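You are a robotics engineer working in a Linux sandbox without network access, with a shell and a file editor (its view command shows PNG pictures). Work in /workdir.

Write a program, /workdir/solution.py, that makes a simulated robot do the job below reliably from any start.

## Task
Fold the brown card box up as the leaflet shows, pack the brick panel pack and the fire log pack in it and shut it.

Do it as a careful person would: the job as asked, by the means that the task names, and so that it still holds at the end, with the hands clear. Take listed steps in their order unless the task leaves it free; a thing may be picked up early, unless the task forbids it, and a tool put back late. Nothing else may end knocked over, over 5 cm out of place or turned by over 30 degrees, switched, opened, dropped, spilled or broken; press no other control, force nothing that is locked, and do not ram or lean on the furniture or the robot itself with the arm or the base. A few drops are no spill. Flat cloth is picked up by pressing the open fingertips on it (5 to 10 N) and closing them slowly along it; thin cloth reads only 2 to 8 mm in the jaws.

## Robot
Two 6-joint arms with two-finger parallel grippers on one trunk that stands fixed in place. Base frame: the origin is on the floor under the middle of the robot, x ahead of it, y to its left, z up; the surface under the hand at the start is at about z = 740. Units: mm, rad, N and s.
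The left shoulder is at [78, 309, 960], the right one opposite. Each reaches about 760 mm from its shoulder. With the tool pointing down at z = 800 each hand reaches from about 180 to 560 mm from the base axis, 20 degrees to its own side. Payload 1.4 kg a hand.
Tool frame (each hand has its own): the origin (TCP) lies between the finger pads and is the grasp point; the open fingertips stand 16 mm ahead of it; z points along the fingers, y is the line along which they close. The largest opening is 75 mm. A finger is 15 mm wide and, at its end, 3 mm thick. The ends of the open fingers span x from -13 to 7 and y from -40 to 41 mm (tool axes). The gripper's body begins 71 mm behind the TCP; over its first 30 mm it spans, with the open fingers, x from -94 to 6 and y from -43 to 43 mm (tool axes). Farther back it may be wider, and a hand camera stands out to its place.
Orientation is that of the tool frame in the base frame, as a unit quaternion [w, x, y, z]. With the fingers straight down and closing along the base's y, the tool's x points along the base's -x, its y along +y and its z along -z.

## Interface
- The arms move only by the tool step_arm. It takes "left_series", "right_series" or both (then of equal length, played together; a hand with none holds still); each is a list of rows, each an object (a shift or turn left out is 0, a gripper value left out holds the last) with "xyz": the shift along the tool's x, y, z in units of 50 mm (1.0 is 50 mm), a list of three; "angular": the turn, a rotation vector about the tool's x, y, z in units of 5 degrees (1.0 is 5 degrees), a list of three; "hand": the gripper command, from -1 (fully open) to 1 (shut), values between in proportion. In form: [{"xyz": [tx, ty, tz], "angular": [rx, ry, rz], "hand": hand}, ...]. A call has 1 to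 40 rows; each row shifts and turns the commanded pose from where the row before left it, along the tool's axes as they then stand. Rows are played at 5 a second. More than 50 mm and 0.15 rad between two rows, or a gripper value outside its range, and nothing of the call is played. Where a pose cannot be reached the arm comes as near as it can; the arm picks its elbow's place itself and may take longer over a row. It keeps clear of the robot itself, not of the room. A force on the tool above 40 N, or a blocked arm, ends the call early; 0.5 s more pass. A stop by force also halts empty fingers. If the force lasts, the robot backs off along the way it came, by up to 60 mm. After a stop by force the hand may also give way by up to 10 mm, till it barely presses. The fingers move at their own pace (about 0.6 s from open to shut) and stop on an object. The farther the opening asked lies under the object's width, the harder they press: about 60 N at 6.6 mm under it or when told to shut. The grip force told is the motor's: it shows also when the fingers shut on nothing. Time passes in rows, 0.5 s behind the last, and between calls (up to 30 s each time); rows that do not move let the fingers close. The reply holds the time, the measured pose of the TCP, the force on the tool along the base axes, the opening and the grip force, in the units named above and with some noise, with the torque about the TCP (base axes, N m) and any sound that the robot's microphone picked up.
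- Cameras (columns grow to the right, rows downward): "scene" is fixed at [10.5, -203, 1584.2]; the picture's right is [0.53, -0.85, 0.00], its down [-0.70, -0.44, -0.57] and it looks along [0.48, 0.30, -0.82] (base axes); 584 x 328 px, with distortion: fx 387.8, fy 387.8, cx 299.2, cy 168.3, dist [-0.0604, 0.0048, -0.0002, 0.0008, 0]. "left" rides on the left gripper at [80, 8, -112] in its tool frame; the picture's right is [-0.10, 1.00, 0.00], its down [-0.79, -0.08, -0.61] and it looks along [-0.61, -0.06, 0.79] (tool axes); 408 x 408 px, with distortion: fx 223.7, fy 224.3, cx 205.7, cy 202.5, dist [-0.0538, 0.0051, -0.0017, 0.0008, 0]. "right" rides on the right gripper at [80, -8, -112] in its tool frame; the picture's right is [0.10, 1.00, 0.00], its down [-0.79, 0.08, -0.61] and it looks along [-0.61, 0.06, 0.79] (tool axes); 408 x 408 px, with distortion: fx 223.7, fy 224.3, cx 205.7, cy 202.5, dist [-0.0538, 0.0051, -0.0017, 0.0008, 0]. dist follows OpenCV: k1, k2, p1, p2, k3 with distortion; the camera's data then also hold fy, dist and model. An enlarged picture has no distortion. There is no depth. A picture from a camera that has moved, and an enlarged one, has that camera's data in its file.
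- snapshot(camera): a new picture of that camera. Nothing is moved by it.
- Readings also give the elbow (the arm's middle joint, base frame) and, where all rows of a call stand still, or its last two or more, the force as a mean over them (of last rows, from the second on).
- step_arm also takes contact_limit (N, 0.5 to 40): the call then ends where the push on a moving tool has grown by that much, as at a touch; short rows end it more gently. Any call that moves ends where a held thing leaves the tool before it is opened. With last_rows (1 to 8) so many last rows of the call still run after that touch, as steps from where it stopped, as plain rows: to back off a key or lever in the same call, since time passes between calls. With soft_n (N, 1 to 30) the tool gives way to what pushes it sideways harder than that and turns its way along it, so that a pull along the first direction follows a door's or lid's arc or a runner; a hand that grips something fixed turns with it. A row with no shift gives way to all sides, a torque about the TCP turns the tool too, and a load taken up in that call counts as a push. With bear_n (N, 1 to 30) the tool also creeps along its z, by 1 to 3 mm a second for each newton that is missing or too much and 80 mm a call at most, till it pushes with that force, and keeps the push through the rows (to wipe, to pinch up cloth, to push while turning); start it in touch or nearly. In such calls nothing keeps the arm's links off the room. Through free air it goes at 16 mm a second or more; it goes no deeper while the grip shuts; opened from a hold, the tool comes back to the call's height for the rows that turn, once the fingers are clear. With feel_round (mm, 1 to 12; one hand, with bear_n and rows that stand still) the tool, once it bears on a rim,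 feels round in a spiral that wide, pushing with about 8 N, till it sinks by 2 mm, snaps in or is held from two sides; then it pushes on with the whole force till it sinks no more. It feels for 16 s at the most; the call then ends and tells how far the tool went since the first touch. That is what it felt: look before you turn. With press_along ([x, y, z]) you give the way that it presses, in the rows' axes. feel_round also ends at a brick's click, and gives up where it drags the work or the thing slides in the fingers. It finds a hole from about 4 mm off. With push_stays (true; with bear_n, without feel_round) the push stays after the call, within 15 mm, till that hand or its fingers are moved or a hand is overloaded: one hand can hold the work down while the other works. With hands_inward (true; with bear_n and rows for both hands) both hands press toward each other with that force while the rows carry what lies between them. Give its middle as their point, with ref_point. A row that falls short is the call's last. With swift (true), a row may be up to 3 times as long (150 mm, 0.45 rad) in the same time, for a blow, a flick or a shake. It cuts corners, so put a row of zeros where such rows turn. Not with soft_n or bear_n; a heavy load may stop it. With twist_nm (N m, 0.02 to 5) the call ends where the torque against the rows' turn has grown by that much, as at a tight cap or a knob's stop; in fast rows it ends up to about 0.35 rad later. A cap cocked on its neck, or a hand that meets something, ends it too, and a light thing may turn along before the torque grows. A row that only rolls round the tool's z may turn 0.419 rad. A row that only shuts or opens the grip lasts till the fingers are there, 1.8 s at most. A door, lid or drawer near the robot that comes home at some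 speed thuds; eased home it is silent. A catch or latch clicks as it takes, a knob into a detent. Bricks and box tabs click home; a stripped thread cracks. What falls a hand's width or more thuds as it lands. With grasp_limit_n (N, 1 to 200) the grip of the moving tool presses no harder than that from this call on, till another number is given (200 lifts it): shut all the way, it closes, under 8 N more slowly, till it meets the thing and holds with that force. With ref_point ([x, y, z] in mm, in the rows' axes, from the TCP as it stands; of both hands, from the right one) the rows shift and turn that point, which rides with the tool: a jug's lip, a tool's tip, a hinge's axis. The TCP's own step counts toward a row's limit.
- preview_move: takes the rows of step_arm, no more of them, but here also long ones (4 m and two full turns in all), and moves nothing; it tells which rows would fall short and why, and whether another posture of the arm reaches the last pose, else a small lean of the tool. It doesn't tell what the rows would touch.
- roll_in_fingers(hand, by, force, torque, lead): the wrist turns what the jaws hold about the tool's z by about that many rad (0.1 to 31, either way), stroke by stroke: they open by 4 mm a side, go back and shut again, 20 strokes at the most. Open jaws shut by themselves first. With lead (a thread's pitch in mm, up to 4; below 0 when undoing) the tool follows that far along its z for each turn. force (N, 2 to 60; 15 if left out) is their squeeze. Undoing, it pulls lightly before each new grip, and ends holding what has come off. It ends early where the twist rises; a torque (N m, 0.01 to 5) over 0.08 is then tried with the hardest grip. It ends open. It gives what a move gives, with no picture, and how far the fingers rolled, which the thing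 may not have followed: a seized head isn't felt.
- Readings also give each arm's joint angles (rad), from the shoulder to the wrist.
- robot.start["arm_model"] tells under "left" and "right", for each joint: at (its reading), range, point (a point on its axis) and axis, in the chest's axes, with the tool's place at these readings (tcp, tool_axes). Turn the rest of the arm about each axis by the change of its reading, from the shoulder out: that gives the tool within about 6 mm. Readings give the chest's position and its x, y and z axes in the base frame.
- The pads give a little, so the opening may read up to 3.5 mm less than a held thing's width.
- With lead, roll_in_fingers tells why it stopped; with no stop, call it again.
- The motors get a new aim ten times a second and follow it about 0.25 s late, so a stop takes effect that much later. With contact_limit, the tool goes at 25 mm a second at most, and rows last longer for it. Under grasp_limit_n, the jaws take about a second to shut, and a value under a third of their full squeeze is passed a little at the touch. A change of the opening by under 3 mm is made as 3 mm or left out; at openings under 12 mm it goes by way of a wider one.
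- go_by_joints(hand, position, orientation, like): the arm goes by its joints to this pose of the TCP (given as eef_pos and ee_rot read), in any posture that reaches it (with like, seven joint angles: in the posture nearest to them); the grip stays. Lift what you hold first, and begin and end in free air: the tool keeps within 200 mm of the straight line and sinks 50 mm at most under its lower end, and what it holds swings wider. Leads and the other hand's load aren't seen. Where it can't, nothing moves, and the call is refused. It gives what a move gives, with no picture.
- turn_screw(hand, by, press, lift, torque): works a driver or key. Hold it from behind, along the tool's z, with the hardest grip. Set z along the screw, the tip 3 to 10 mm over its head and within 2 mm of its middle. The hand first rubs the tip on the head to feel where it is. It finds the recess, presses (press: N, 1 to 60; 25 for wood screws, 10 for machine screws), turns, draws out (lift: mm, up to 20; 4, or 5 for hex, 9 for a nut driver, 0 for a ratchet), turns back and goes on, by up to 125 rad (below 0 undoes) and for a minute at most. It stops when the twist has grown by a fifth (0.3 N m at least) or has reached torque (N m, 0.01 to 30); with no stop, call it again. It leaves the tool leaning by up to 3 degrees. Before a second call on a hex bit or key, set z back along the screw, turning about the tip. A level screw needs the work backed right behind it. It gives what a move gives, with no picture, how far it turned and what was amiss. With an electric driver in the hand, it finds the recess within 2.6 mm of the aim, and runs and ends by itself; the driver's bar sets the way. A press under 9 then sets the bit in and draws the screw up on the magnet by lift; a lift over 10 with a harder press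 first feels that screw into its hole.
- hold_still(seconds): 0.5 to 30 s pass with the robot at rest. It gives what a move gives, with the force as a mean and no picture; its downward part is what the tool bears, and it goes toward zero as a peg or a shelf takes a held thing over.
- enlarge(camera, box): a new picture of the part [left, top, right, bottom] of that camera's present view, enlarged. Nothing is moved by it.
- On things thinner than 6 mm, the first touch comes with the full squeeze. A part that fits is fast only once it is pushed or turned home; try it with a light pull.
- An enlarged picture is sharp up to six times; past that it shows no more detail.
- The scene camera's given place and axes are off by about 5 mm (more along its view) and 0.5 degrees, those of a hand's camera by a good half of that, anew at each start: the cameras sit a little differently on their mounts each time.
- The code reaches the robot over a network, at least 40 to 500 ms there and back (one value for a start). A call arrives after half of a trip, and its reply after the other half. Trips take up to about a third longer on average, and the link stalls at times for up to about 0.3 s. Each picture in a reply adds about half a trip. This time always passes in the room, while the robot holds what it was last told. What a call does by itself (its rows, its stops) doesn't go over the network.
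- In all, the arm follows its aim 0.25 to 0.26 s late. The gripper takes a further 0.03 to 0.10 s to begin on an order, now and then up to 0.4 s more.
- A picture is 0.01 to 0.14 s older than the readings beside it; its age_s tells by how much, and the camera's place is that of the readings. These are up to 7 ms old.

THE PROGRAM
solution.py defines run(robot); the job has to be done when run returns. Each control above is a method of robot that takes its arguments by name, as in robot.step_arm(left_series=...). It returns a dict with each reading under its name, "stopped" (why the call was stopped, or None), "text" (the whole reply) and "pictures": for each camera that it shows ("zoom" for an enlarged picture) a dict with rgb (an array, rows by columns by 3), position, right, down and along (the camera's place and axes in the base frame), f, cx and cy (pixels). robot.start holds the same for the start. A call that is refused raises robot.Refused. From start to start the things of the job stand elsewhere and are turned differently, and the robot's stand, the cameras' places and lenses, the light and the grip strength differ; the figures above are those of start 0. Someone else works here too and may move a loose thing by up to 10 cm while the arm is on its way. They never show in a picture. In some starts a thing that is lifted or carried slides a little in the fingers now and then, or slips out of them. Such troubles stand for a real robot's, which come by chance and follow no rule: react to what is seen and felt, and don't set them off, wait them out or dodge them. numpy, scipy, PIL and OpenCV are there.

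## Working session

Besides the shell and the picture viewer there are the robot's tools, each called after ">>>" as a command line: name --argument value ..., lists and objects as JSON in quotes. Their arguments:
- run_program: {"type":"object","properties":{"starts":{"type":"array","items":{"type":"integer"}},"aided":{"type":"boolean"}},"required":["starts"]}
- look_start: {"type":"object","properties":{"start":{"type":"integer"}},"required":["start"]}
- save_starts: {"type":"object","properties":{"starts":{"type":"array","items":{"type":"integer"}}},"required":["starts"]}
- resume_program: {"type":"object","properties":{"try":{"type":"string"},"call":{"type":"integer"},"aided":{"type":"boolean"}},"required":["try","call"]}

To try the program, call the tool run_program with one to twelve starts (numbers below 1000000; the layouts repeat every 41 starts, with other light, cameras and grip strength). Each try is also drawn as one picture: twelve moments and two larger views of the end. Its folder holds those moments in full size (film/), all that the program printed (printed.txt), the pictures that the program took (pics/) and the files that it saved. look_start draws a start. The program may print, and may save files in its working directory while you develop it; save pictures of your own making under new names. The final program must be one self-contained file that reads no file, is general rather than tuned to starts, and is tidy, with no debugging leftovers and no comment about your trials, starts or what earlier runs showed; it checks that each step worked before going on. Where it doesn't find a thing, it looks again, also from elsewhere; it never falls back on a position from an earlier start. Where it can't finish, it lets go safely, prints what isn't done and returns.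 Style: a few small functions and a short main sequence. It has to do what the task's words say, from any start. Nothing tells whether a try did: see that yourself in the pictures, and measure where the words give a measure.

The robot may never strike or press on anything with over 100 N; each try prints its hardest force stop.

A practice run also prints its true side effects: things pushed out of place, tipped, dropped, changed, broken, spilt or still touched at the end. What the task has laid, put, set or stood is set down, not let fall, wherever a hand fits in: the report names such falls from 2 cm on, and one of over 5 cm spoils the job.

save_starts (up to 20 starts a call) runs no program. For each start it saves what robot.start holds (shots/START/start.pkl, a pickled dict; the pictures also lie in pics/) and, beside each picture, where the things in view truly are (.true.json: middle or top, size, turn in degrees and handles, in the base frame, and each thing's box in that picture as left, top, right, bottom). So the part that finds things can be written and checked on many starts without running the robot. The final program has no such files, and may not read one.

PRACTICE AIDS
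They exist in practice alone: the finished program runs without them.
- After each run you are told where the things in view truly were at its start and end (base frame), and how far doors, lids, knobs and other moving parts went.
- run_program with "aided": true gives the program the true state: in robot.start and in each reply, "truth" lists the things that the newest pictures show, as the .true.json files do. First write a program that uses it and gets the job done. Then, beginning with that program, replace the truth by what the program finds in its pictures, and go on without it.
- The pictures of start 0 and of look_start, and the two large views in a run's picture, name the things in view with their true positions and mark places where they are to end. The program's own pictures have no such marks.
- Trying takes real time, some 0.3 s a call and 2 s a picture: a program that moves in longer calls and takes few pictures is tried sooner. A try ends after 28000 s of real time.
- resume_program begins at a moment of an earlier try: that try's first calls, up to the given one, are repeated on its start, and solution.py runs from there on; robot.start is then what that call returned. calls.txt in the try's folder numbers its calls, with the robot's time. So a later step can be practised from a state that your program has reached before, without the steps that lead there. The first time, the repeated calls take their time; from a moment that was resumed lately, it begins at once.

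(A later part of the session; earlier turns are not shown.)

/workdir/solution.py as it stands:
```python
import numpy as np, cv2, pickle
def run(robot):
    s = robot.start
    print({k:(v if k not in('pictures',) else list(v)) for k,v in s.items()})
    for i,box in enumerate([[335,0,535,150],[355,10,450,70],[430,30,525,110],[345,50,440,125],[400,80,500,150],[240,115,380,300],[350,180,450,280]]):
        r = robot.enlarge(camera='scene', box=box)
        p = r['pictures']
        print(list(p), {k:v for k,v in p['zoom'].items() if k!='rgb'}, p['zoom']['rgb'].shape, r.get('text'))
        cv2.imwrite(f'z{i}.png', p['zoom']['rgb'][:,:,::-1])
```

View /workdir/pics/a.png

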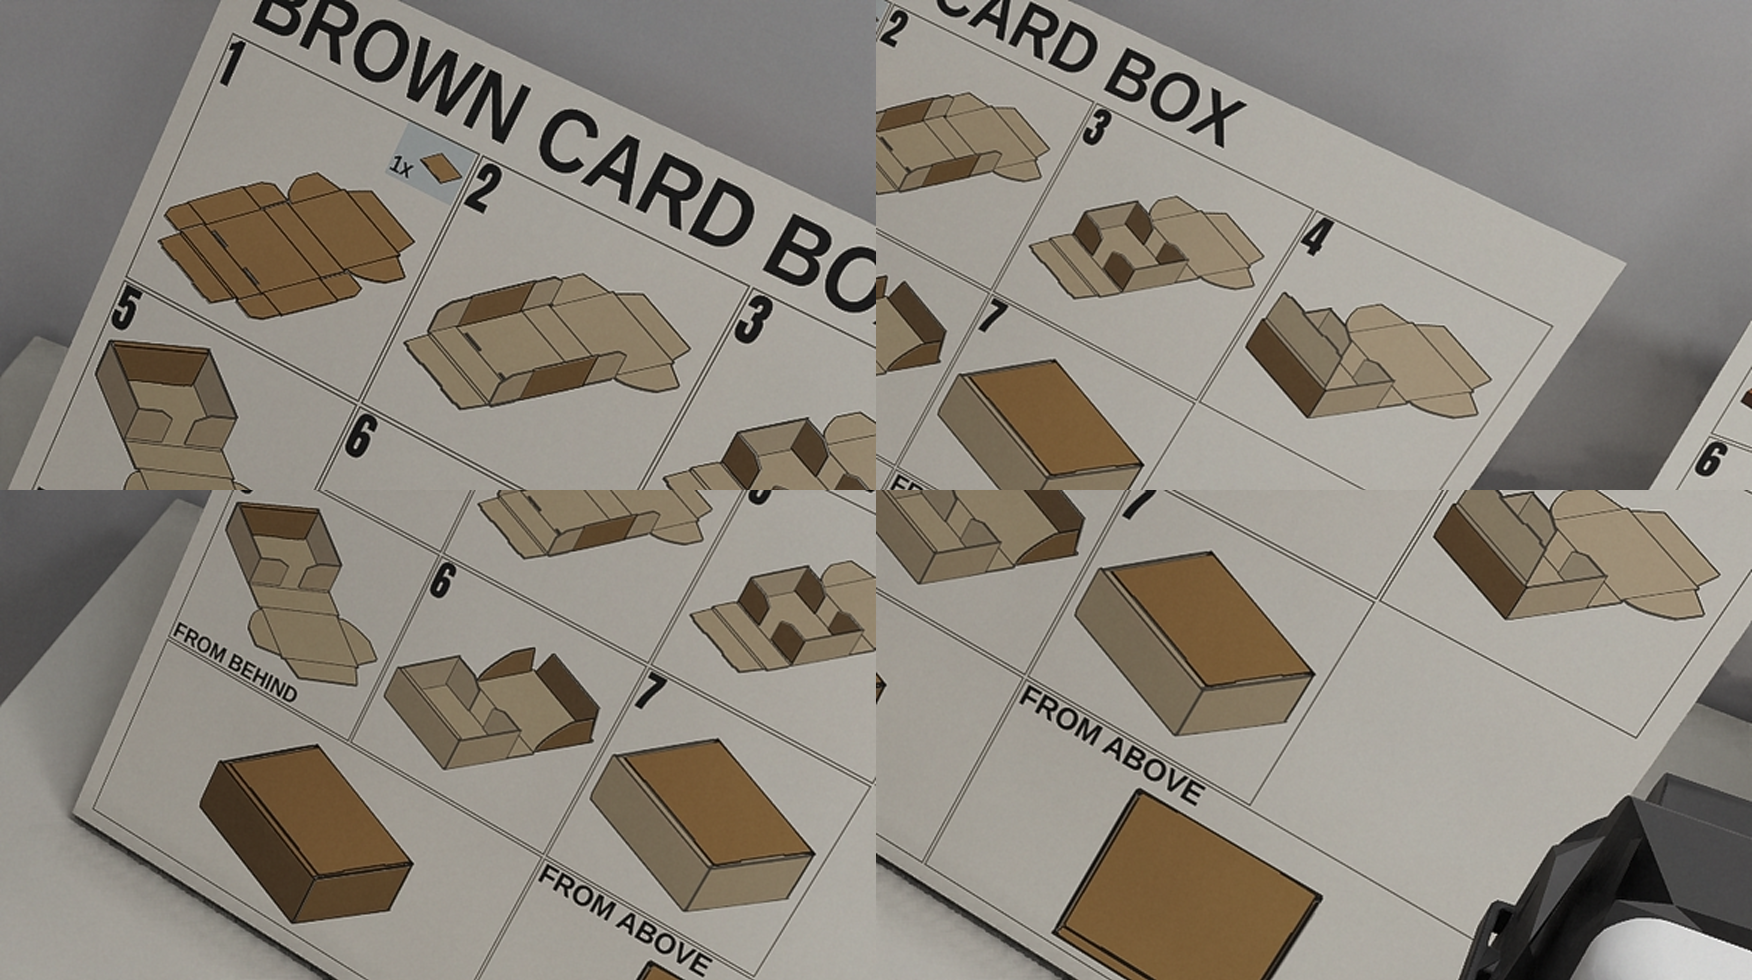

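View /workdir/pics/b.png

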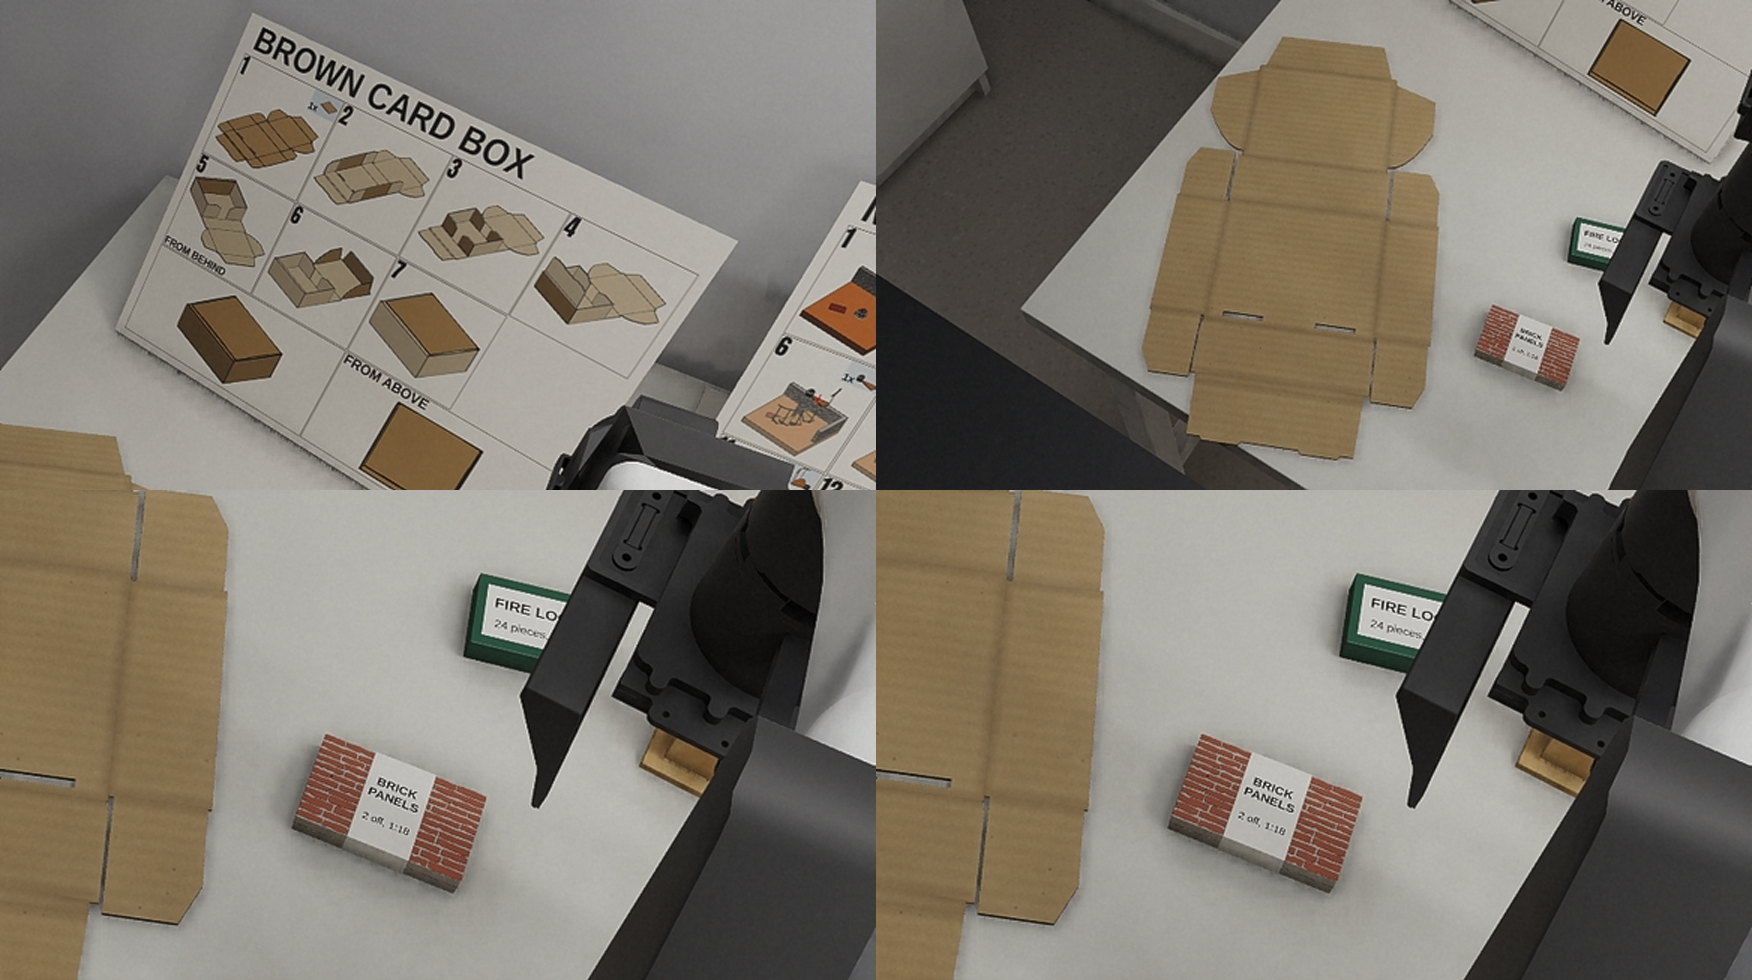

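```bash
cd /workdir; python3 -c "
import cv2, numpy as np, pickle, json
ims=[]
for s in range(20):
    d=pickle.load(open(f'shots/{s}/start.pkl','rb'))
    im=d['pictures']['scene']['rgb'][:,:,::-1].copy()
    cv2.putText(im,str(s),(5,25),0,0.9,(0,255,255),2)
    ims.append(im)
    T={}
    for c in ('scene','right','left'):
        for t in json.load(open(f'shots/{s}/pics/000_{c}.true.json'))['things']: T[t['name']]=t
    print(s, im.shape, d['pictures']['scene']['position'], d['left_eef_pos'], d['right_eef_pos'])
    for n in ('brown card box','brown card box inside','brick panel pack','fire log pack'):
        t=T.get(n); print('   ',n, t and (t.get('centre',t.get('top')), t['size'], t['yaw']))
    print('   ',[k.replace('brown card box ','') for k in T])
cv2.imwrite('pics/a.png',np.vstack([np.hstack(ims[i:i+3]) for i in range(0,9,3)]))
cv2.imwrite('pics/b.png',np.vstack([np.hstack(ims[i:i+3]) for i in range(9,18,3)]))
"
```

```text
0 (328, 584, 3) [  10.5 -203.  1584.2] [352.7, 481.7, 950.3] [378.8, -275.3, 951.0]
    brown card box ([400.0, 26.0, 741.0], [153.0, 128.0, 3.0], -66.0)
    brown card box inside ([402.0, 27.0, 743.0], [126.0, 91.0], -66.0)
    brick panel pack ([437.0, -188.0, 748.0], [81.0, 48.0, 16.0], -82.0)
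    fire log pack ([567.0, -209.0, 748.0], [62.0, 42.0, 17.0], -74.0)
    ['brown card box', 'brick panel pack', 'inside', 'fire log pack', 'brass tie rod', 'right front ear', 'right side', 'stair tread', 'inner wall', 'wall top', 'front wall', 'right back ear', 'left back ear', 'left lid wing', 'back wall']
1 (328, 584, 3) [ 339.3  562.2 1529.4] [334.8, 210.8, 950.7] [337.2, -509.1, 953.2]
    brown card box ([319.0, 97.0, 741.0], [153.0, 128.0, 3.0], -76.0)
    brown card box inside ([321.0, 98.0, 743.0], [126.0, 91.0], -76.0)
    brick panel pack ([478.0, -90.0, 748.0], [81.0, 48.0, 16.0], 90.0)
    fire log pack ([566.0, -95.0, 748.0], [62.0, 42.0, 17.0], 38.0)
    ['brown card box', 'brick panel pack', 'inside', 'fire log pack', 'left side', 'left back ear', 'back wall', 'left front ear', 'left lid wing', 'stair tread', 'lid', 'front wall', 'stair floor board', 'wall top']
2 (328, 584, 3) [ -44.4  770.7 1570.2] [316.3, 114.2, 951.1] [294.4, -557.3, 951.1]
    brown card box ([410.0, 29.0, 741.0], [153.0, 128.0, 3.0], -57.0)
    brown card box inside ([411.0, 30.0, 743.0], [126.0, 91.0], -57.0)
    brick panel pack ([583.0, -103.0, 748.0], [81.0, 48.0, 16.0], -12.0)
    fire log pack ([537.0, -213.0, 748.0], [62.0, 42.0, 17.0], -56.0)
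    ['brown card box', 'brick panel pack', 'inside', 'fire log pack', 'left side', 'left front ear', 'left back ear', 'front wall', 'wall top', 'back wall', 'inner wall', 'left lid wing', 'right side', 'lid', 'right front ear', 'stair tread']
3 (328, 584, 3) [ 183.6  518.2 1523.4] [306.5, 135.1, 995.4] [292.6, -159.6, 1011.7]
    brown card box ([403.0, 33.0, 741.0], [153.0, 128.0, 3.0], -55.0)
    brown card box inside ([405.0, 34.0, 743.0], [126.0, 91.0], -55.0)
    brick panel pack ([519.0, -160.0, 748.0], [81.0, 48.0, 16.0], -110.0)
    fire log pack ([631.0, -52.0, 748.0], [62.0, 42.0, 17.0], 162.0)
    ['brown card box', 'brick panel pack', 'inside', 'fire log pack', 'left side', 'left front ear', 'left back ear', 'brass tie rod', 'right front ear', 'inner wall', 'front wall', 'wall top', 'back wall', 'left lid wing', 'right side', 'lid']
4 (328, 584, 3) [ 214.1  638.4 1384.2] [316.1, 108.4, 950.7] [376.1, -216.0, 951.5]
    brown card box ([333.0, 20.0, 741.0], [153.0, 128.0, 3.0], -105.0)
    brown card box inside ([335.0, 19.0, 743.0], [126.0, 91.0], -105.0)
    brick panel pack ([416.0, -205.0, 748.0], [81.0, 48.0, 16.0], -81.0)
    fire log pack ([683.0, -135.0, 748.0], [62.0, 42.0, 17.0], -118.0)
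    ['brown card box', 'brick panel pack', 'inside', 'fire log pack', 'brass tie rod', 'left side', 'left front ear', 'front wall', 'wall top', 'right back ear', 'left back ear', 'inner wall', 'right lid wing', 'back wall', 'right side', 'right front ear']
5 (328, 584, 3) [  29.1 -414.8 1702.4] [332.9, 513.0, 950.1] [317.3, -534.0, 951.6]
    brown card box ([456.0, 98.0, 741.0], [153.0, 128.0, 3.0], -100.0)
    brown card box inside ([458.0, 98.0, 743.0], [126.0, 91.0], -100.0)
    brick panel pack ([545.0, -227.0, 748.0], [81.0, 48.0, 16.0], -37.0)
    fire log pack ([644.0, -159.0, 748.0], [62.0, 42.0, 17.0], 82.0)
    ['brown card box', 'brick panel pack', 'inside', 'fire log pack', 'stair tread', 'brass tie rod', 'left front ear', 'stair floor board', 'left side', 'inner wall']
6 (328, 584, 3) [  -83.4 -1171.   1805.4] [365.4, 460.2, 951.0] [312.8, -239.9, 951.1]
    brown card box ([344.0, -49.0, 741.0], [153.0, 128.0, 3.0], -55.0)
    brown card box inside ([346.0, -48.0, 743.0], [126.0, 91.0], -55.0)
    brick panel pack ([658.0, -84.0, 748.0], [81.0, 48.0, 16.0], 74.0)
    fire log pack ([428.0, -237.0, 748.0], [62.0, 42.0, 17.0], 141.0)
    ['brown card box', 'brick panel pack', 'inside', 'fire log pack', 'brass tie rod', 'right front ear', 'inner wall', 'wall top', 'right side', 'front wall', 'right back ear', 'left front ear', 'stair tread', 'back wall', 'left side']
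7 (328, 584, 3) [-435.1 -868.5 2134.1] [246.3, 478.7, 1015.2] [346.4, -495.9, 951.2]
    brown card box ([485.0, 147.0, 741.0], [153.0, 128.0, 3.0], -74.0)
    brown card box inside ([487.0, 147.0, 743.0], [126.0, 91.0], -74.0)
    brick panel pack ([544.0, -110.0, 748.0], [81.0, 48.0, 16.0], 139.0)
    fire log pack ([366.0, -96.0, 748.0], [62.0, 42.0, 17.0], 127.0)
    ['brown card box', 'brick panel pack', 'inside', 'fire log pack', 'stair tread', 'brass tie rod', 'stair floor board', 'left front ear', 'left side']
8 (328, 584, 3) [ 174.  -558.  1601.7] [317.5, 102.5, 951.5] [251.5, -473.4, 990.4]
    brown card box ([393.0, 23.0, 741.0], [153.0, 128.0, 3.0], -66.0)
    brown card box inside ([394.0, 24.0, 743.0], [126.0, 91.0], -66.0)
    brick panel pack ([552.0, -165.0, 748.0], [81.0, 48.0, 16.0], 154.0)
    fire log pack ([591.0, -49.0, 748.0], [62.0, 42.0, 17.0], 102.0)
    ['brown card box', 'brick panel pack', 'inside', 'fire log pack', 'left side', 'left front ear', 'left back ear', 'front wall', 'wall top', 'inner wall', 'back wall', 'left lid wing', 'right side', 'right front ear', 'lid', 'right back ear']
9 (328, 584, 3) [  67.7  860.8 1591.4] [304.3, 139.2, 978.6] [318.7, -527.5, 951.9]
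    brown card box ([381.0, 49.0, 741.0], [153.0, 128.0, 3.0], -50.0)
    brown card box inside ([383.0, 50.0, 743.0], [126.0, 91.0], -50.0)
    brick panel pack ([590.0, -63.0, 748.0], [81.0, 48.0, 16.0], 35.0)
    fire log pack ([463.0, -139.0, 748.0], [62.0, 42.0, 17.0], 76.0)
    ['brown card box', 'brick panel pack', 'inside', 'fire log pack', 'left side', 'stair tread', 'left front ear', 'left back ear', 'front wall', 'back wall', 'wall top', 'left lid wing', 'stair floor board', 'inner wall']
10 (328, 584, 3) [  55.7 -368.6 1694.1] [245.6, 484.4, 971.2] [275.4, -437.2, 997.4]
    brown card box ([478.0, 138.0, 741.0], [153.0, 128.0, 3.0], -99.0)
    brown card box inside ([480.0, 137.0, 743.0], [126.0, 91.0], -99.0)
    brick panel pack ([414.0, -50.0, 748.0], [81.0, 48.0, 16.0], 78.0)
    fire log pack ([710.0, -89.0, 748.0], [62.0, 42.0, 17.0], -140.0)
    ['brown card box', 'brick panel pack', 'inside', 'fire log pack', 'stair tread', 'left front ear', 'brass tie rod', 'inner wall', 'wall top', 'left side', 'stair floor board', 'front wall']
11 (328, 584, 3) [ 176.4 -605.8 1663.2] [360.4, 474.9, 951.9] [233.2, -495.3, 1007.3]
    brown card box ([421.0, 23.0, 741.0], [153.0, 128.0, 3.0], -110.0)
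    brown card box inside ([422.0, 23.0, 743.0], [126.0, 91.0], -110.0)
    brick panel pack ([457.0, -202.0, 748.0], [81.0, 48.0, 16.0], 163.0)
    fire log pack ([694.0, -187.0, 748.0], [62.0, 42.0, 17.0], 62.0)
    ['brown card box', 'brick panel pack', 'inside', 'fire log pack', 'brass tie rod', 'left front ear', 'stair tread', 'left side']
12 (328, 584, 3) [ 228.5 -607.6 1641.1] [355.6, 173.1, 951.6] [349.3, -487.1, 951.3]
    brown card box ([431.0, 138.0, 741.0], [153.0, 128.0, 3.0], -92.0)
    brown card box inside ([433.0, 138.0, 743.0], [126.0, 91.0], -92.0)
    brick panel pack ([534.0, -63.0, 748.0], [81.0, 48.0, 16.0], -72.0)
    fire log pack ([677.0, -37.0, 748.0], [62.0, 42.0, 17.0], 92.0)
    ['brown card box', 'brick panel pack', 'inside', 'fire log pack', 'front wall', 'wall top', 'left front ear', 'inner wall', 'left side', 'right front ear', 'right side', 'back wall', 'left back ear', 'stair tread', 'right back ear']
13 (328, 584, 3) [ 342.1 -611.4 1638.2] [360.2, 234.6, 950.9] [374.0, -445.3, 952.4]
    brown card box ([416.0, 214.0, 741.0], [153.0, 128.0, 3.0], -112.0)
    brown card box inside ([417.0, 213.0, 743.0], [126.0, 91.0], -112.0)
    brick panel pack ([484.0, -58.0, 748.0], [81.0, 48.0, 16.0], 139.0)
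    fire log pack ([728.0, 72.0, 748.0], [62.0, 42.0, 17.0], 9.0)
    ['brown card box', 'brick panel pack', 'inside', 'fire log pack', 'front wall', 'wall top', 'inner wall', 'left front ear', 'right front ear', 'left side', 'right side', 'back wall', 'left back ear', 'right back ear', 'stair tread']
14 (328, 584, 3) [ 247.8  723.1 1329.8] [313.0, 107.1, 952.0] [314.3, -110.3, 977.6]
    brown card box ([404.0, 96.0, 741.0], [153.0, 128.0, 3.0], -101.0)
    brown card box inside ([405.0, 96.0, 743.0], [126.0, 91.0], -101.0)
    brick panel pack ([444.0, -140.0, 748.0], [81.0, 48.0, 16.0], 90.0)
    fire log pack ([669.0, -101.0, 748.0], [62.0, 42.0, 17.0], -167.0)
    ['brown card box', 'brick panel pack', 'inside', 'fire log pack', 'front wall', 'wall top', 'inner wall', 'right front ear', 'left front ear', 'right side', 'left side', 'back wall', 'right back ear', 'brass tie rod', 'left back ear', 'lid']
15 (328, 584, 3) [  53.2 -486.5 1660.3] [335.4, 510.0, 949.2] [256.2, -473.3, 1000.2]
    brown card box ([445.0, 90.0, 741.0], [153.0, 128.0, 3.0], -96.0)
    brown card box inside ([447.0, 90.0, 743.0], [126.0, 91.0], -96.0)
    brick panel pack ([510.0, -155.0, 748.0], [81.0, 48.0, 16.0], 36.0)
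    fire log pack ([645.0, -121.0, 748.0], [62.0, 42.0, 17.0], -85.0)
    ['brown card box', 'brick panel pack', 'inside', 'fire log pack', 'brass tie rod', 'stair tread', 'left front ear', 'left side', 'stair floor board', 'left back ear']
16 (328, 584, 3) [ 221.9  679.6 1375.1] [305.2, 251.3, 949.8] [371.5, -449.0, 952.2]
    brown card box ([451.0, 217.0, 741.0], [153.0, 128.0, 3.0], -86.0)
    brown card box inside ([453.0, 217.0, 743.0], [126.0, 91.0], -86.0)
    brick panel pack ([535.0, -29.0, 748.0], [81.0, 48.0, 16.0], 166.0)
    fire log pack ([683.0, 38.0, 748.0], [62.0, 42.0, 17.0], 38.0)
    ['brown card box', 'brick panel pack', 'inside', 'fire log pack', 'inner wall', 'wall top', 'front wall', 'left front ear', 'left side', 'right front ear', 'stair tread', 'stair floor board', 'right side', 'back wall']
17 (328, 584, 3) [ 256.1  456.7 1715.7] [299.2, 398.4, 949.3] [251.1, -590.4, 952.4]
    brown card box ([424.0, -33.0, 741.0], [153.0, 128.0, 3.0], -100.0)
    brown card box inside ([425.0, -33.0, 743.0], [126.0, 91.0], -100.0)
    brick panel pack ([516.0, -281.0, 748.0], [81.0, 48.0, 16.0], -49.0)
    fire log pack ([617.0, -241.0, 748.0], [62.0, 42.0, 17.0], 31.0)
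    ['brown card box', 'brick panel pack', 'inside', 'fire log pack', 'left front ear', 'stair tread', 'left side', 'brass tie rod']
18 (328, 584, 3) [ 321.9  660.6 1469.3] [308.3, 121.3, 951.6] [273.3, -448.6, 991.9]
    brown card box ([427.0, 148.0, 741.0], [153.0, 128.0, 3.0], -57.0)
    brown card box inside ([429.0, 149.0, 743.0], [126.0, 91.0], -57.0)
    brick panel pack ([635.0, -135.0, 748.0], [81.0, 48.0, 16.0], 180.0)
    fire log pack ([495.0, -157.0, 748.0], [62.0, 42.0, 17.0], 87.0)
    ['brown card box', 'brick panel pack', 'inside', 'fire log pack', 'wall top', 'inner wall', 'front wall', 'left front ear', 'left side', 'right front ear', 'right side', 'back wall', 'left back ear', 'brass tie rod', 'stair tread', 'right back ear']
19 (328, 584, 3) [  55.6 -586.2 1641.1] [355.5, 168.9, 951.1] [345.2, -499.1, 951.6]
    brown card box ([335.0, 110.0, 741.0], [153.0, 128.0, 3.0], -80.0)
    brown card box inside ([337.0, 110.0, 743.0], [126.0, 91.0], -80.0)
    brick panel pack ([530.0, -39.0, 748.0], [81.0, 48.0, 16.0], -95.0)
    fire log pack ([410.0, -112.0, 748.0], [62.0, 42.0, 17.0], 57.0)
    ['brown card box', 'brick panel pack', 'inside', 'fire log pack', 'left side', 'left back ear', 'back wall', 'left front ear', 'front wall', 'stair tread', 'left lid wing', 'lid', 'wall top', 'right side', 'right back ear', 'stair floor board']
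```

View /workdir/pics/a.png

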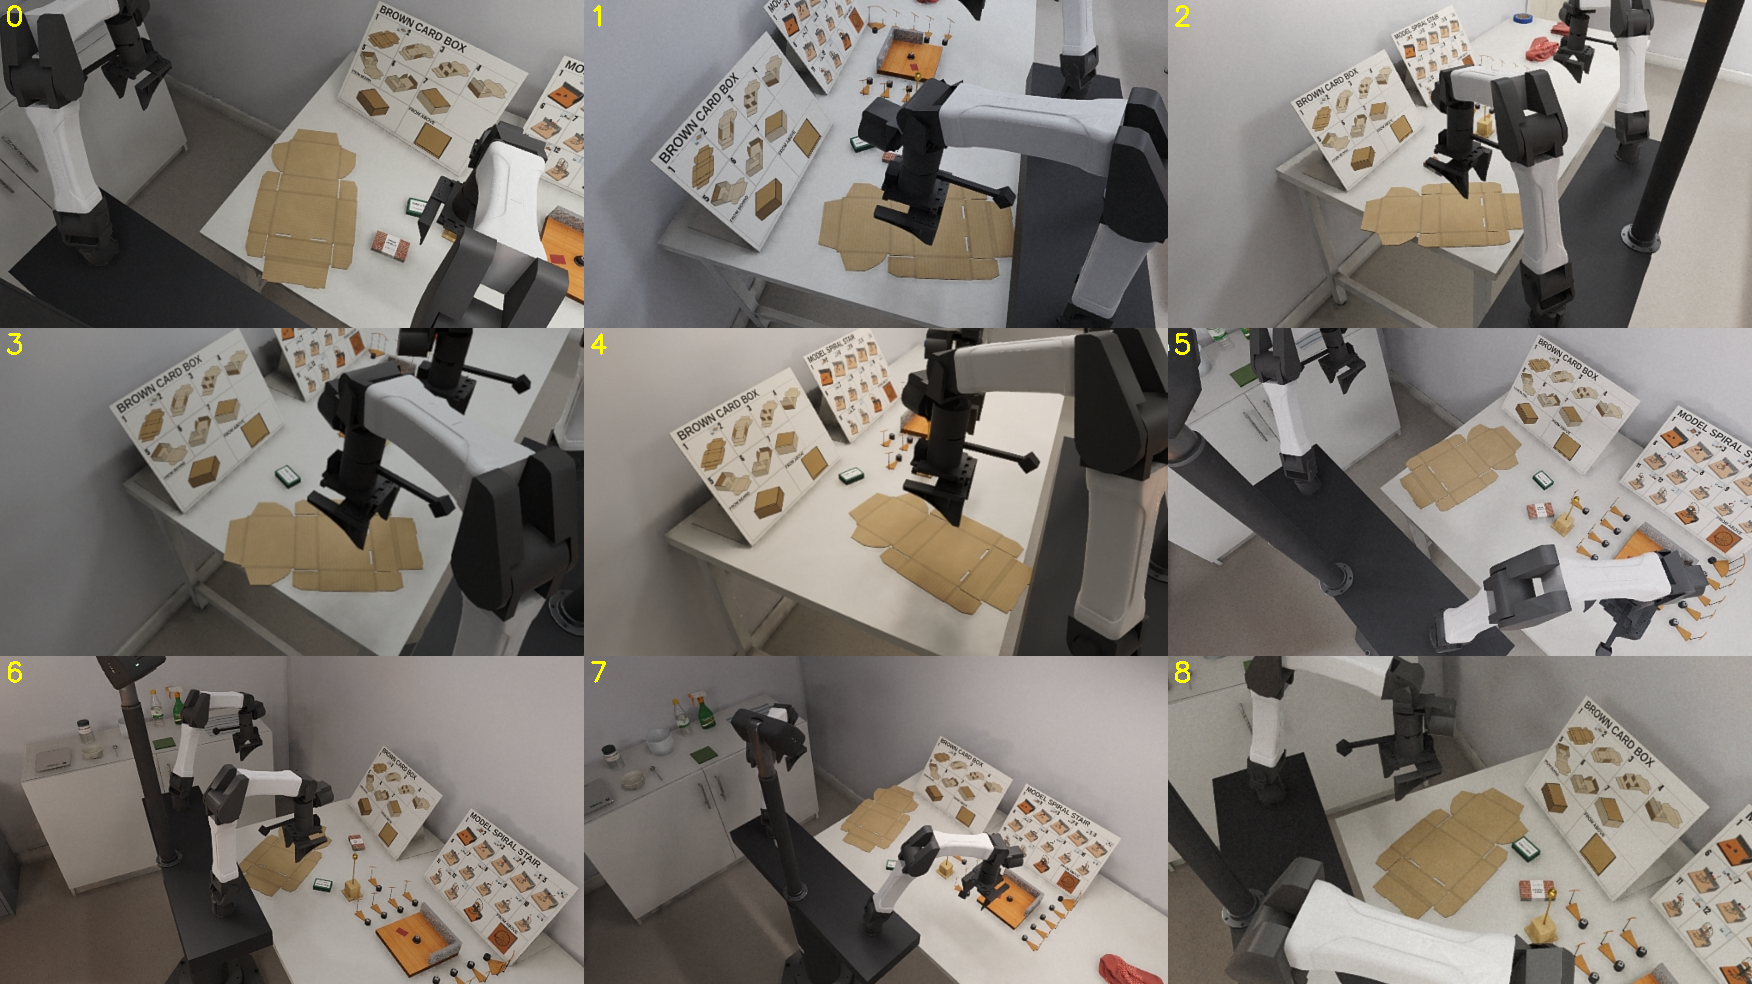

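View /workdir/pics/b.png

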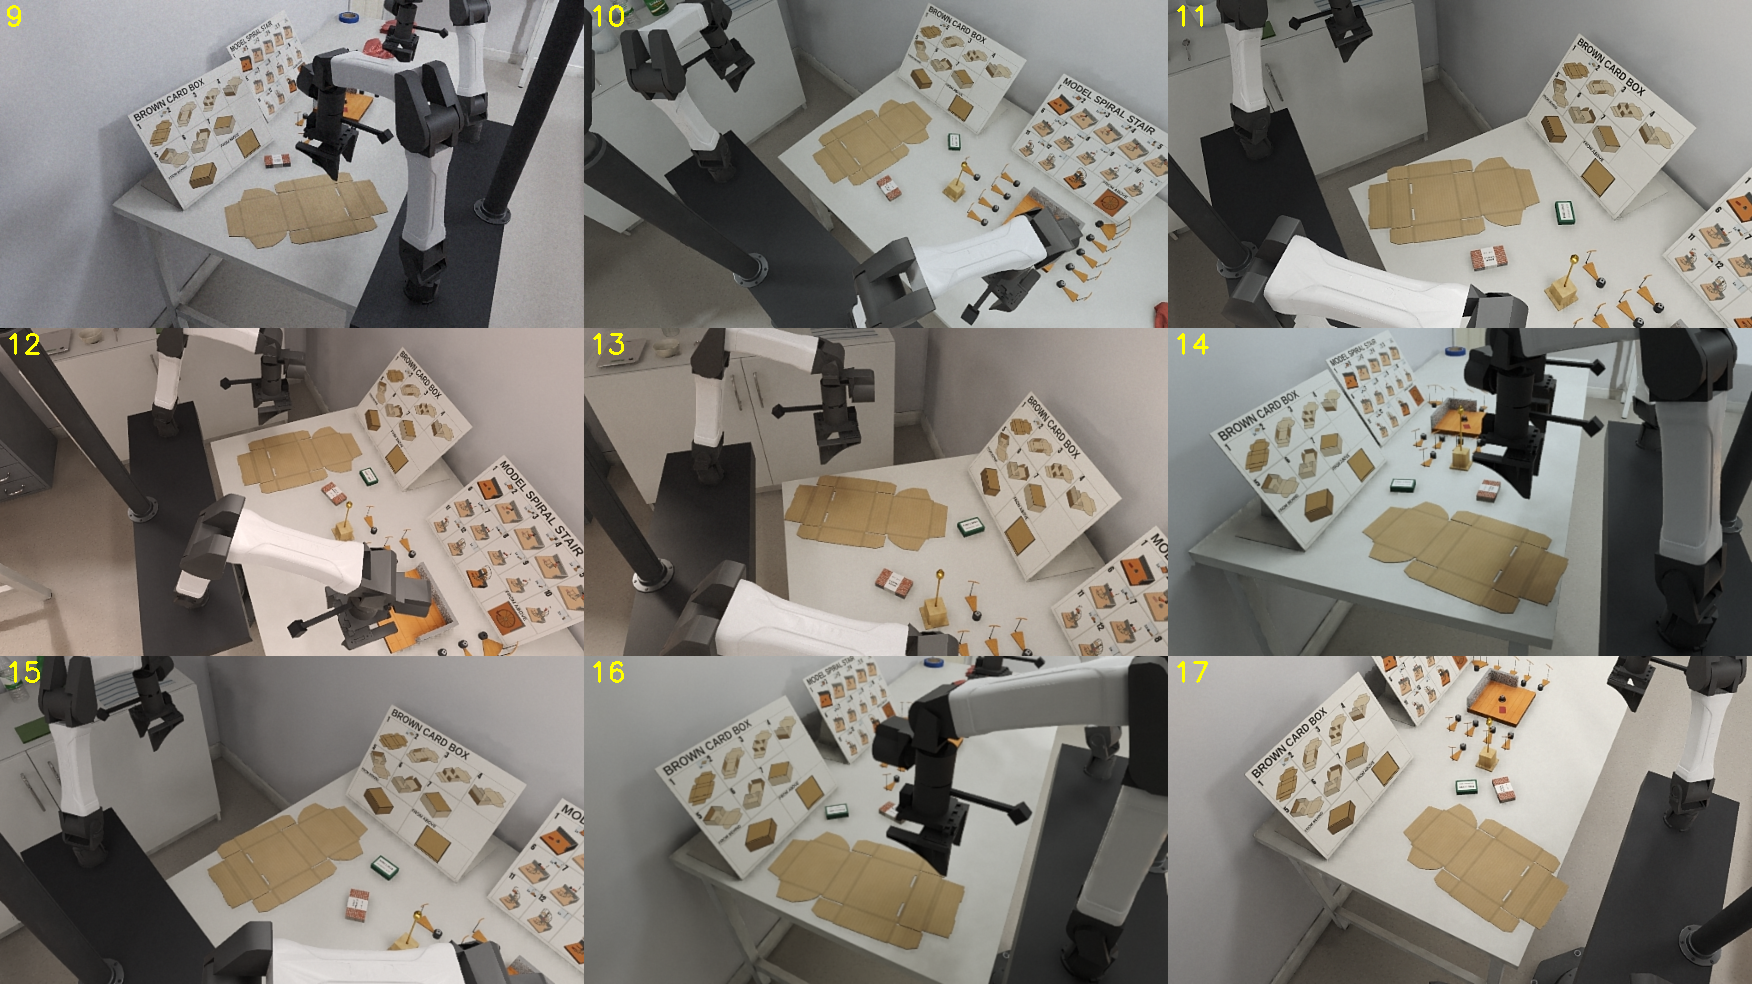

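```bash
cd /workdir; cat > geo0.py <<'EOF'
import cv2, numpy as np, pickle, json, collections
acc=collections.defaultdict(list)
for s in range(20):
    T={}
    for c in ('scene','right','left'):
        for t in json.load(open(f'shots/{s}/pics/000_{c}.true.json'))['things']: T[t['name'] if 'stair' not in t['name'] else t['name']+str(t['centre'])]=t
    b=T['brown card box']; a=np.radians(b['yaw']+90); R=np.array([[np.cos(a),np.sin(a),0],[-np.sin(a),np.cos(a),0],[0,0,1]]); c=np.array(b['centre'])
    for n,t in T.items():
        if 'pivot' in t:
            acc[n].append(np.r_[R@(t['centre']-c),R@(t['pivot']-c),R@t['axis'],R@(np.array(t['handles'][0])-c) if 'handles' in t else np.zeros(3), t['shut_open']])
    print(s, 'box',c[:2],b['yaw']+90, 'brick',(R@(T['brick panel pack']['centre']-c)).round()[:2],'log',(R@(T['fire log pack']['centre']-c)).round()[:2], 'rod', T.get('brass tie rod',{}).get('centre'), (R@(T['brass tie rod']['centre']-c)).round()[:2] if 'brass tie rod' in T else None)
np.set_printoptions(suppress=True,linewidth=200)
for n,v in sorted(acc.items()): print(n.ljust(35),len(v),np.mean(v,0).round(1))
EOF
python3 geo0.py; cat runs/002_start0/calls.txt; python3 -c "
import cv2; im=cv2.imread('runs/002_start0/film/00_0s.png'); print(im.shape); print(cv2.imread('runs/002_start0/film.png').shape)"
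```

```text
0 box [400.  26.] 24.0 brick [ -53. -211.] log [  57. -283.] rod [555.0, -309.0, 836.0] [   5. -369.]
1 box [319.  97.] 14.0 brick [ 109. -220.] log [ 193. -246.] rod None None
2 box [410.  29.] 33.0 brick [  73. -205.] log [ -25. -272.] rod None None
3 box [403.  33.] 35.0 brick [ -16. -225.] log [ 138. -200.] rod [505.0, -309.0, 836.0] [-113. -339.]
4 box [333.  20.] -15.0 brick [ 138. -196.] log [378. -59.] rod [505.0, -259.0, 836.0] [ 238. -225.]
5 box [456.  98.] -10.0 brick [ 144. -305.] log [ 230. -220.] rod [555.0, -309.0, 836.0] [ 168. -384.]
6 box [344. -49.] 35.0 brick [ 237. -209.] log [ -39. -202.] rod [505.0, -309.0, 836.0] [ -17. -305.]
7 box [485. 147.] 16.0 brick [ -14. -263.] log [-181. -201.] rod [505.0, -259.0, 836.0] [ -93. -396.]
8 box [393.  23.] 24.0 brick [  69. -236.] log [ 152. -146.] rod None None
9 box [381.  49.] 40.0 brick [  88. -220.] log [ -58. -197.] rod None None
10 box [478. 138.] -9.0 brick [ -34. -196.] log [ 265. -188.] rod [555.0, -208.0, 836.0] [ 130. -330.]
11 box [421.  23.] -20.0 brick [ 111. -199.] log [ 328. -104.] rod [555.0, -359.0, 836.0] [ 257. -313.]
12 box [431. 138.] -2.0 brick [ 110. -197.] log [ 252. -166.] rod None None
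13 box [416. 214.] -22.0 brick [ 165. -227.] log [342. -15.] rod None None
14 box [404.  96.] -11.0 brick [  84. -224.] log [ 298. -143.] rod [555.0, -258.0, 836.0] [ 216. -319.]
15 box [445.  90.] -6.0 brick [  90. -237.] log [ 221. -189.] rod [505.0, -308.0, 836.0] [ 101. -390.]
16 box [451. 217.] 4.0 brick [  67. -251.] log [ 219. -195.] rod None None
17 box [424. -33.] -10.0 brick [ 134. -228.] log [ 226. -171.] rod [605.0, -359.0, 836.0] [ 235. -290.]
18 box [427. 148.] 33.0 brick [  20. -351.] log [-109. -293.] rod [505.0, -259.0, 836.0] [-156. -384.]
19 box [335. 110.] 10.0 brick [ 166. -181.] log [  35. -232.] rod None None
brown card box back wall            14 [89.9 -0.1  0.  64.  -0.1  0.  -0.  -1.   0.   0.   0.   0.  90.   0. ]
brown card box front wall           15 [-89.8   0.    0.  -64.   -0.    0.    0.    1.    0.    0.    0.    0.   90.    0. ]
brown card box inner wall           14 [-147.2    0.2    0.  -121.9   -0.1    0.     0.     1.     0.  -164.3   -0.2    0.    90.     0. ]
brown card box left back ear        13 [ 89.3 101.9   0.   60.9 102.6   0.   -0.   -1.    0.  111.2  91.7   0.   90.    0. ]
brown card box left front ear       19 [ -89.9  101.9    0.   -60.6  102.7    0.    -0.     1.     0.  -112.6   91.6    0.    90.     0. ]
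brown card box left lid wing        7 [177.6  90.6   0.  174.6  71.7   0.    1.   -0.    0.  189.8 106.6   0.   90.    0. ]
brown card box left side            19 [  0.1 102.1   0.    0.   76.4   0.    1.    0.    0.    0.    0.    0.   90.    0. ]
brown card box lid                  6 [174.3  -0.3   0.  115.2  -0.3   0.    0.   -1.    0.    0.    0.    0.   90.    0. ]
brown card box right back ear       9 [  89.4 -102.1    0.    60.7 -102.8    0.     0.    -1.     0.   111.2  -97.7    0.    90.     0. ]
brown card box right front ear      11 [ -89.9 -102.2    0.   -60.6 -102.8    0.    -0.     1.     0.  -112.7  -97.8    0.    90.     0. ]
brown card box right lid wing       1 [ 177.6  -91.1    0.   174.7  -72.3    0.    -1.     0.     0.   190.  -106.4    0.    90.     0. ]
brown card box right side           12 [  -0.  -102.1    0.    -0.   -76.7    0.    -1.     0.     0.     0.     0.     0.    90.     0. ]
brown card box wall top             15 [-118.5   -0.1    0.  -114.8    0.     0.     0.     1.     0.     0.     0.     0.    90.     0. ]
1 0.1 s enlarge
2 0.3 s enlarge
3 0.5 s enlarge
4 0.7 s enlarge
5 0.9 s enlarge
6 1.1 s enlarge
7 1.4 s enlarge
(400, 640, 3)
(1000, 1280, 3)
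```

View /workdir/runs/002_start0/film.png

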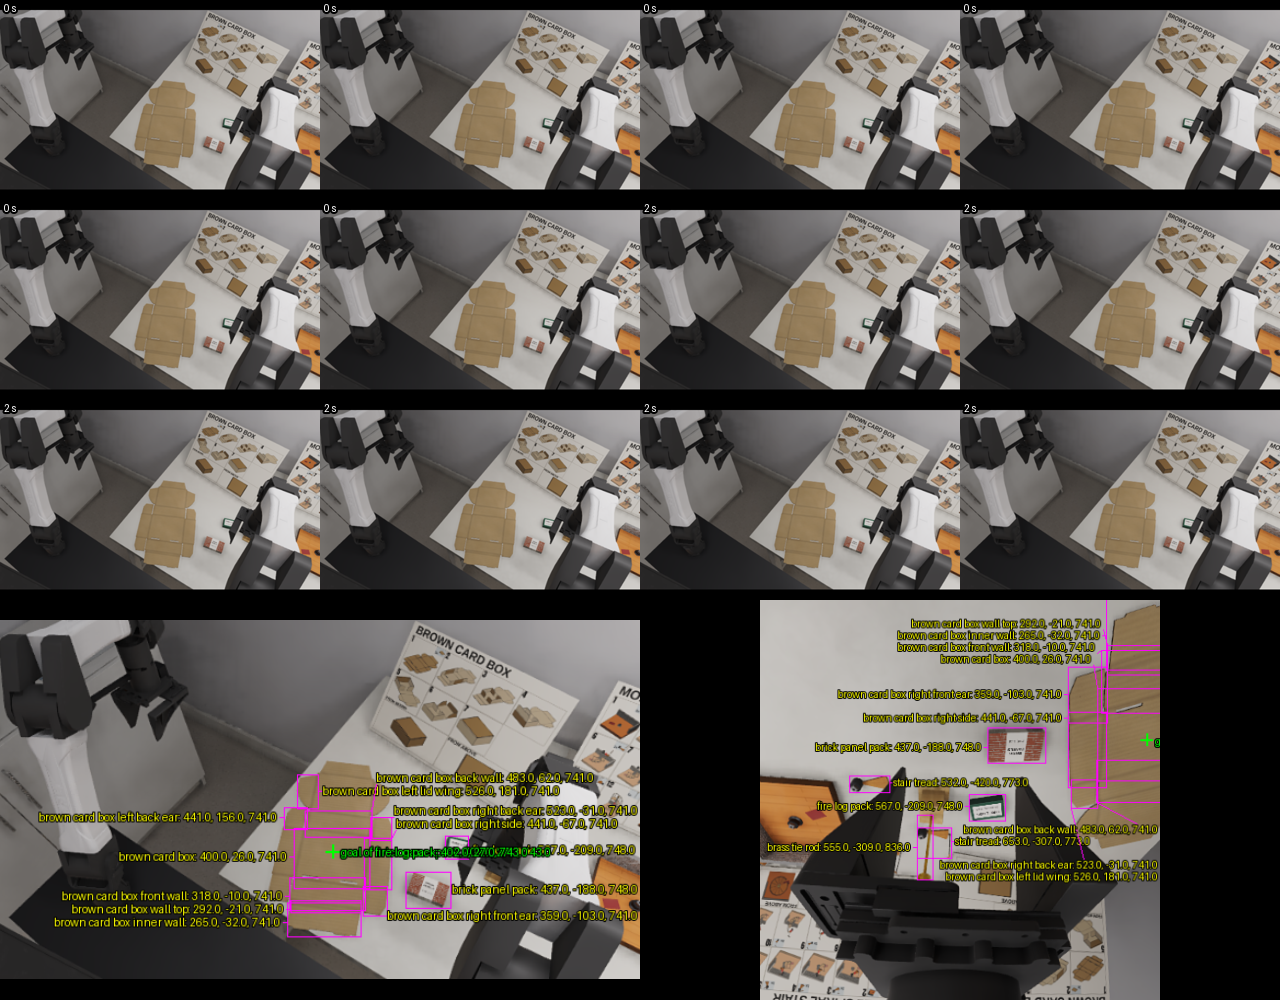

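```bash
mkdir -p /workdir/dev; cd /workdir; cat > dev/base0.py <<'EOF'
import numpy as np, cv2, pickle, time, os, sys
from scipy.spatial.transform import Rotation as Rot
np.set_printoptions(suppress=True, precision=1, linewidth=200)
def quat2R(q): return Rot.from_quat([q[1],q[2],q[3],q[0]]).as_matrix()
def rz(d): return Rot.from_euler('z',d,degrees=True).as_matrix()
def ry(d): return Rot.from_euler('y',d,degrees=True).as_matrix()
def rx(d): return Rot.from_euler('x',d,degrees=True).as_matrix()
DOWN=np.diag([-1.,1,-1])
class Bot:
    def __init__(s,robot):
        s.r=robot; s.last=robot.start
        s.cmd={h:(np.array(s.last[h+'_eef_pos']),quat2R(s.last[h+'_ee_rot'])) for h in('left','right')}
    def rows(s,h,p,R,n):
        p0,R0=s.cmd[h]; out=[]; rv=Rot.from_matrix(R0.T@R).as_rotvec()
        for i in range(n):
            Ri=R0@Rot.from_rotvec(rv*i/n).as_matrix()
            out.append({'xyz':list(Ri.T@(p-p0)/n/50),'angular':list(np.degrees(rv)/n/5)})
        return out
    def go(s,step=30,hand=None,**t):
        kw={k:v for k,v in t.items() if k not in('left','right')}; t={k:v for k,v in t.items() if k in('left','right')}
        n=1
        for h,(p,R) in t.items():
            p0,R0=s.cmd[h]; n=max(n,int(np.ceil(np.linalg.norm(np.array(p)-p0)/step)),int(np.ceil(Rot.from_matrix(R0.T@R).magnitude()/0.13)))
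        a={}
        for h,(p,R) in t.items():
            a[h+'_series']=s.rows(h,np.array(p,float),R,n); s.cmd[h]=(np.array(p,float),R)
            if hand is not None: a[h+'_series'][0]['hand']=hand
        s.last=s.r.step_arm(**a,**kw)
        for h in t:
            L=s.last
            print(h,'t',L['time'],'err',np.array(L[h+'_eef_pos'])-s.cmd[h][0],np.degrees(Rot.from_matrix(quat2R(L[h+'_ee_rot'])@s.cmd[h][1].T).as_rotvec()),'F',L[h+'_force'],L['stopped'],list(L.get('pictures',{})))
        return s.last
EOF
cat > dev/e1.py <<'EOF'
def run(robot):
    print(os.getcwd(), os.path.exists('/workdir/dev/base0.py'), [m for m in dir(robot) if not m.startswith('_')])
    b=Bot(robot); out=[]
    def zoom(cam,box):
        r=robot.enlarge(camera=cam,box=box); out.append((cam,r['pictures']['zoom'],{k:v for k,v in b.last.items() if k!='pictures'}))
    for y in (120,165,210,250):
        for x in (250,295): zoom('scene',[x,y,x+80,y+50])
    r=b.go(left=([400,100,960],rz(90)@DOWN),right=([400,-150,960],rz(0)@DOWN))
    print(r['text']); print(r.keys())
    for hand in (-1,1):
      for a in (0,45,90):
        b.go(left=([400,100,960],rz(a)@DOWN),right=([400,-60,900],rx(90)@rz(0)@DOWN),hand=hand)
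        r=robot.snapshot(camera='right'); out.append(('right',r['pictures']['right'],{k:v for k,v in b.last.items() if k!='pictures'}))
        print(r.keys())
        r=robot.snapshot(camera='scene'); out.append(('scene',r['pictures']['scene'],{k:v for k,v in b.last.items() if k!='pictures'}))
    pickle.dump(out,open('out.pkl','wb'))
EOF
cat dev/base0.py dev/e1.py > solution.py
```

```text
(no output)
```

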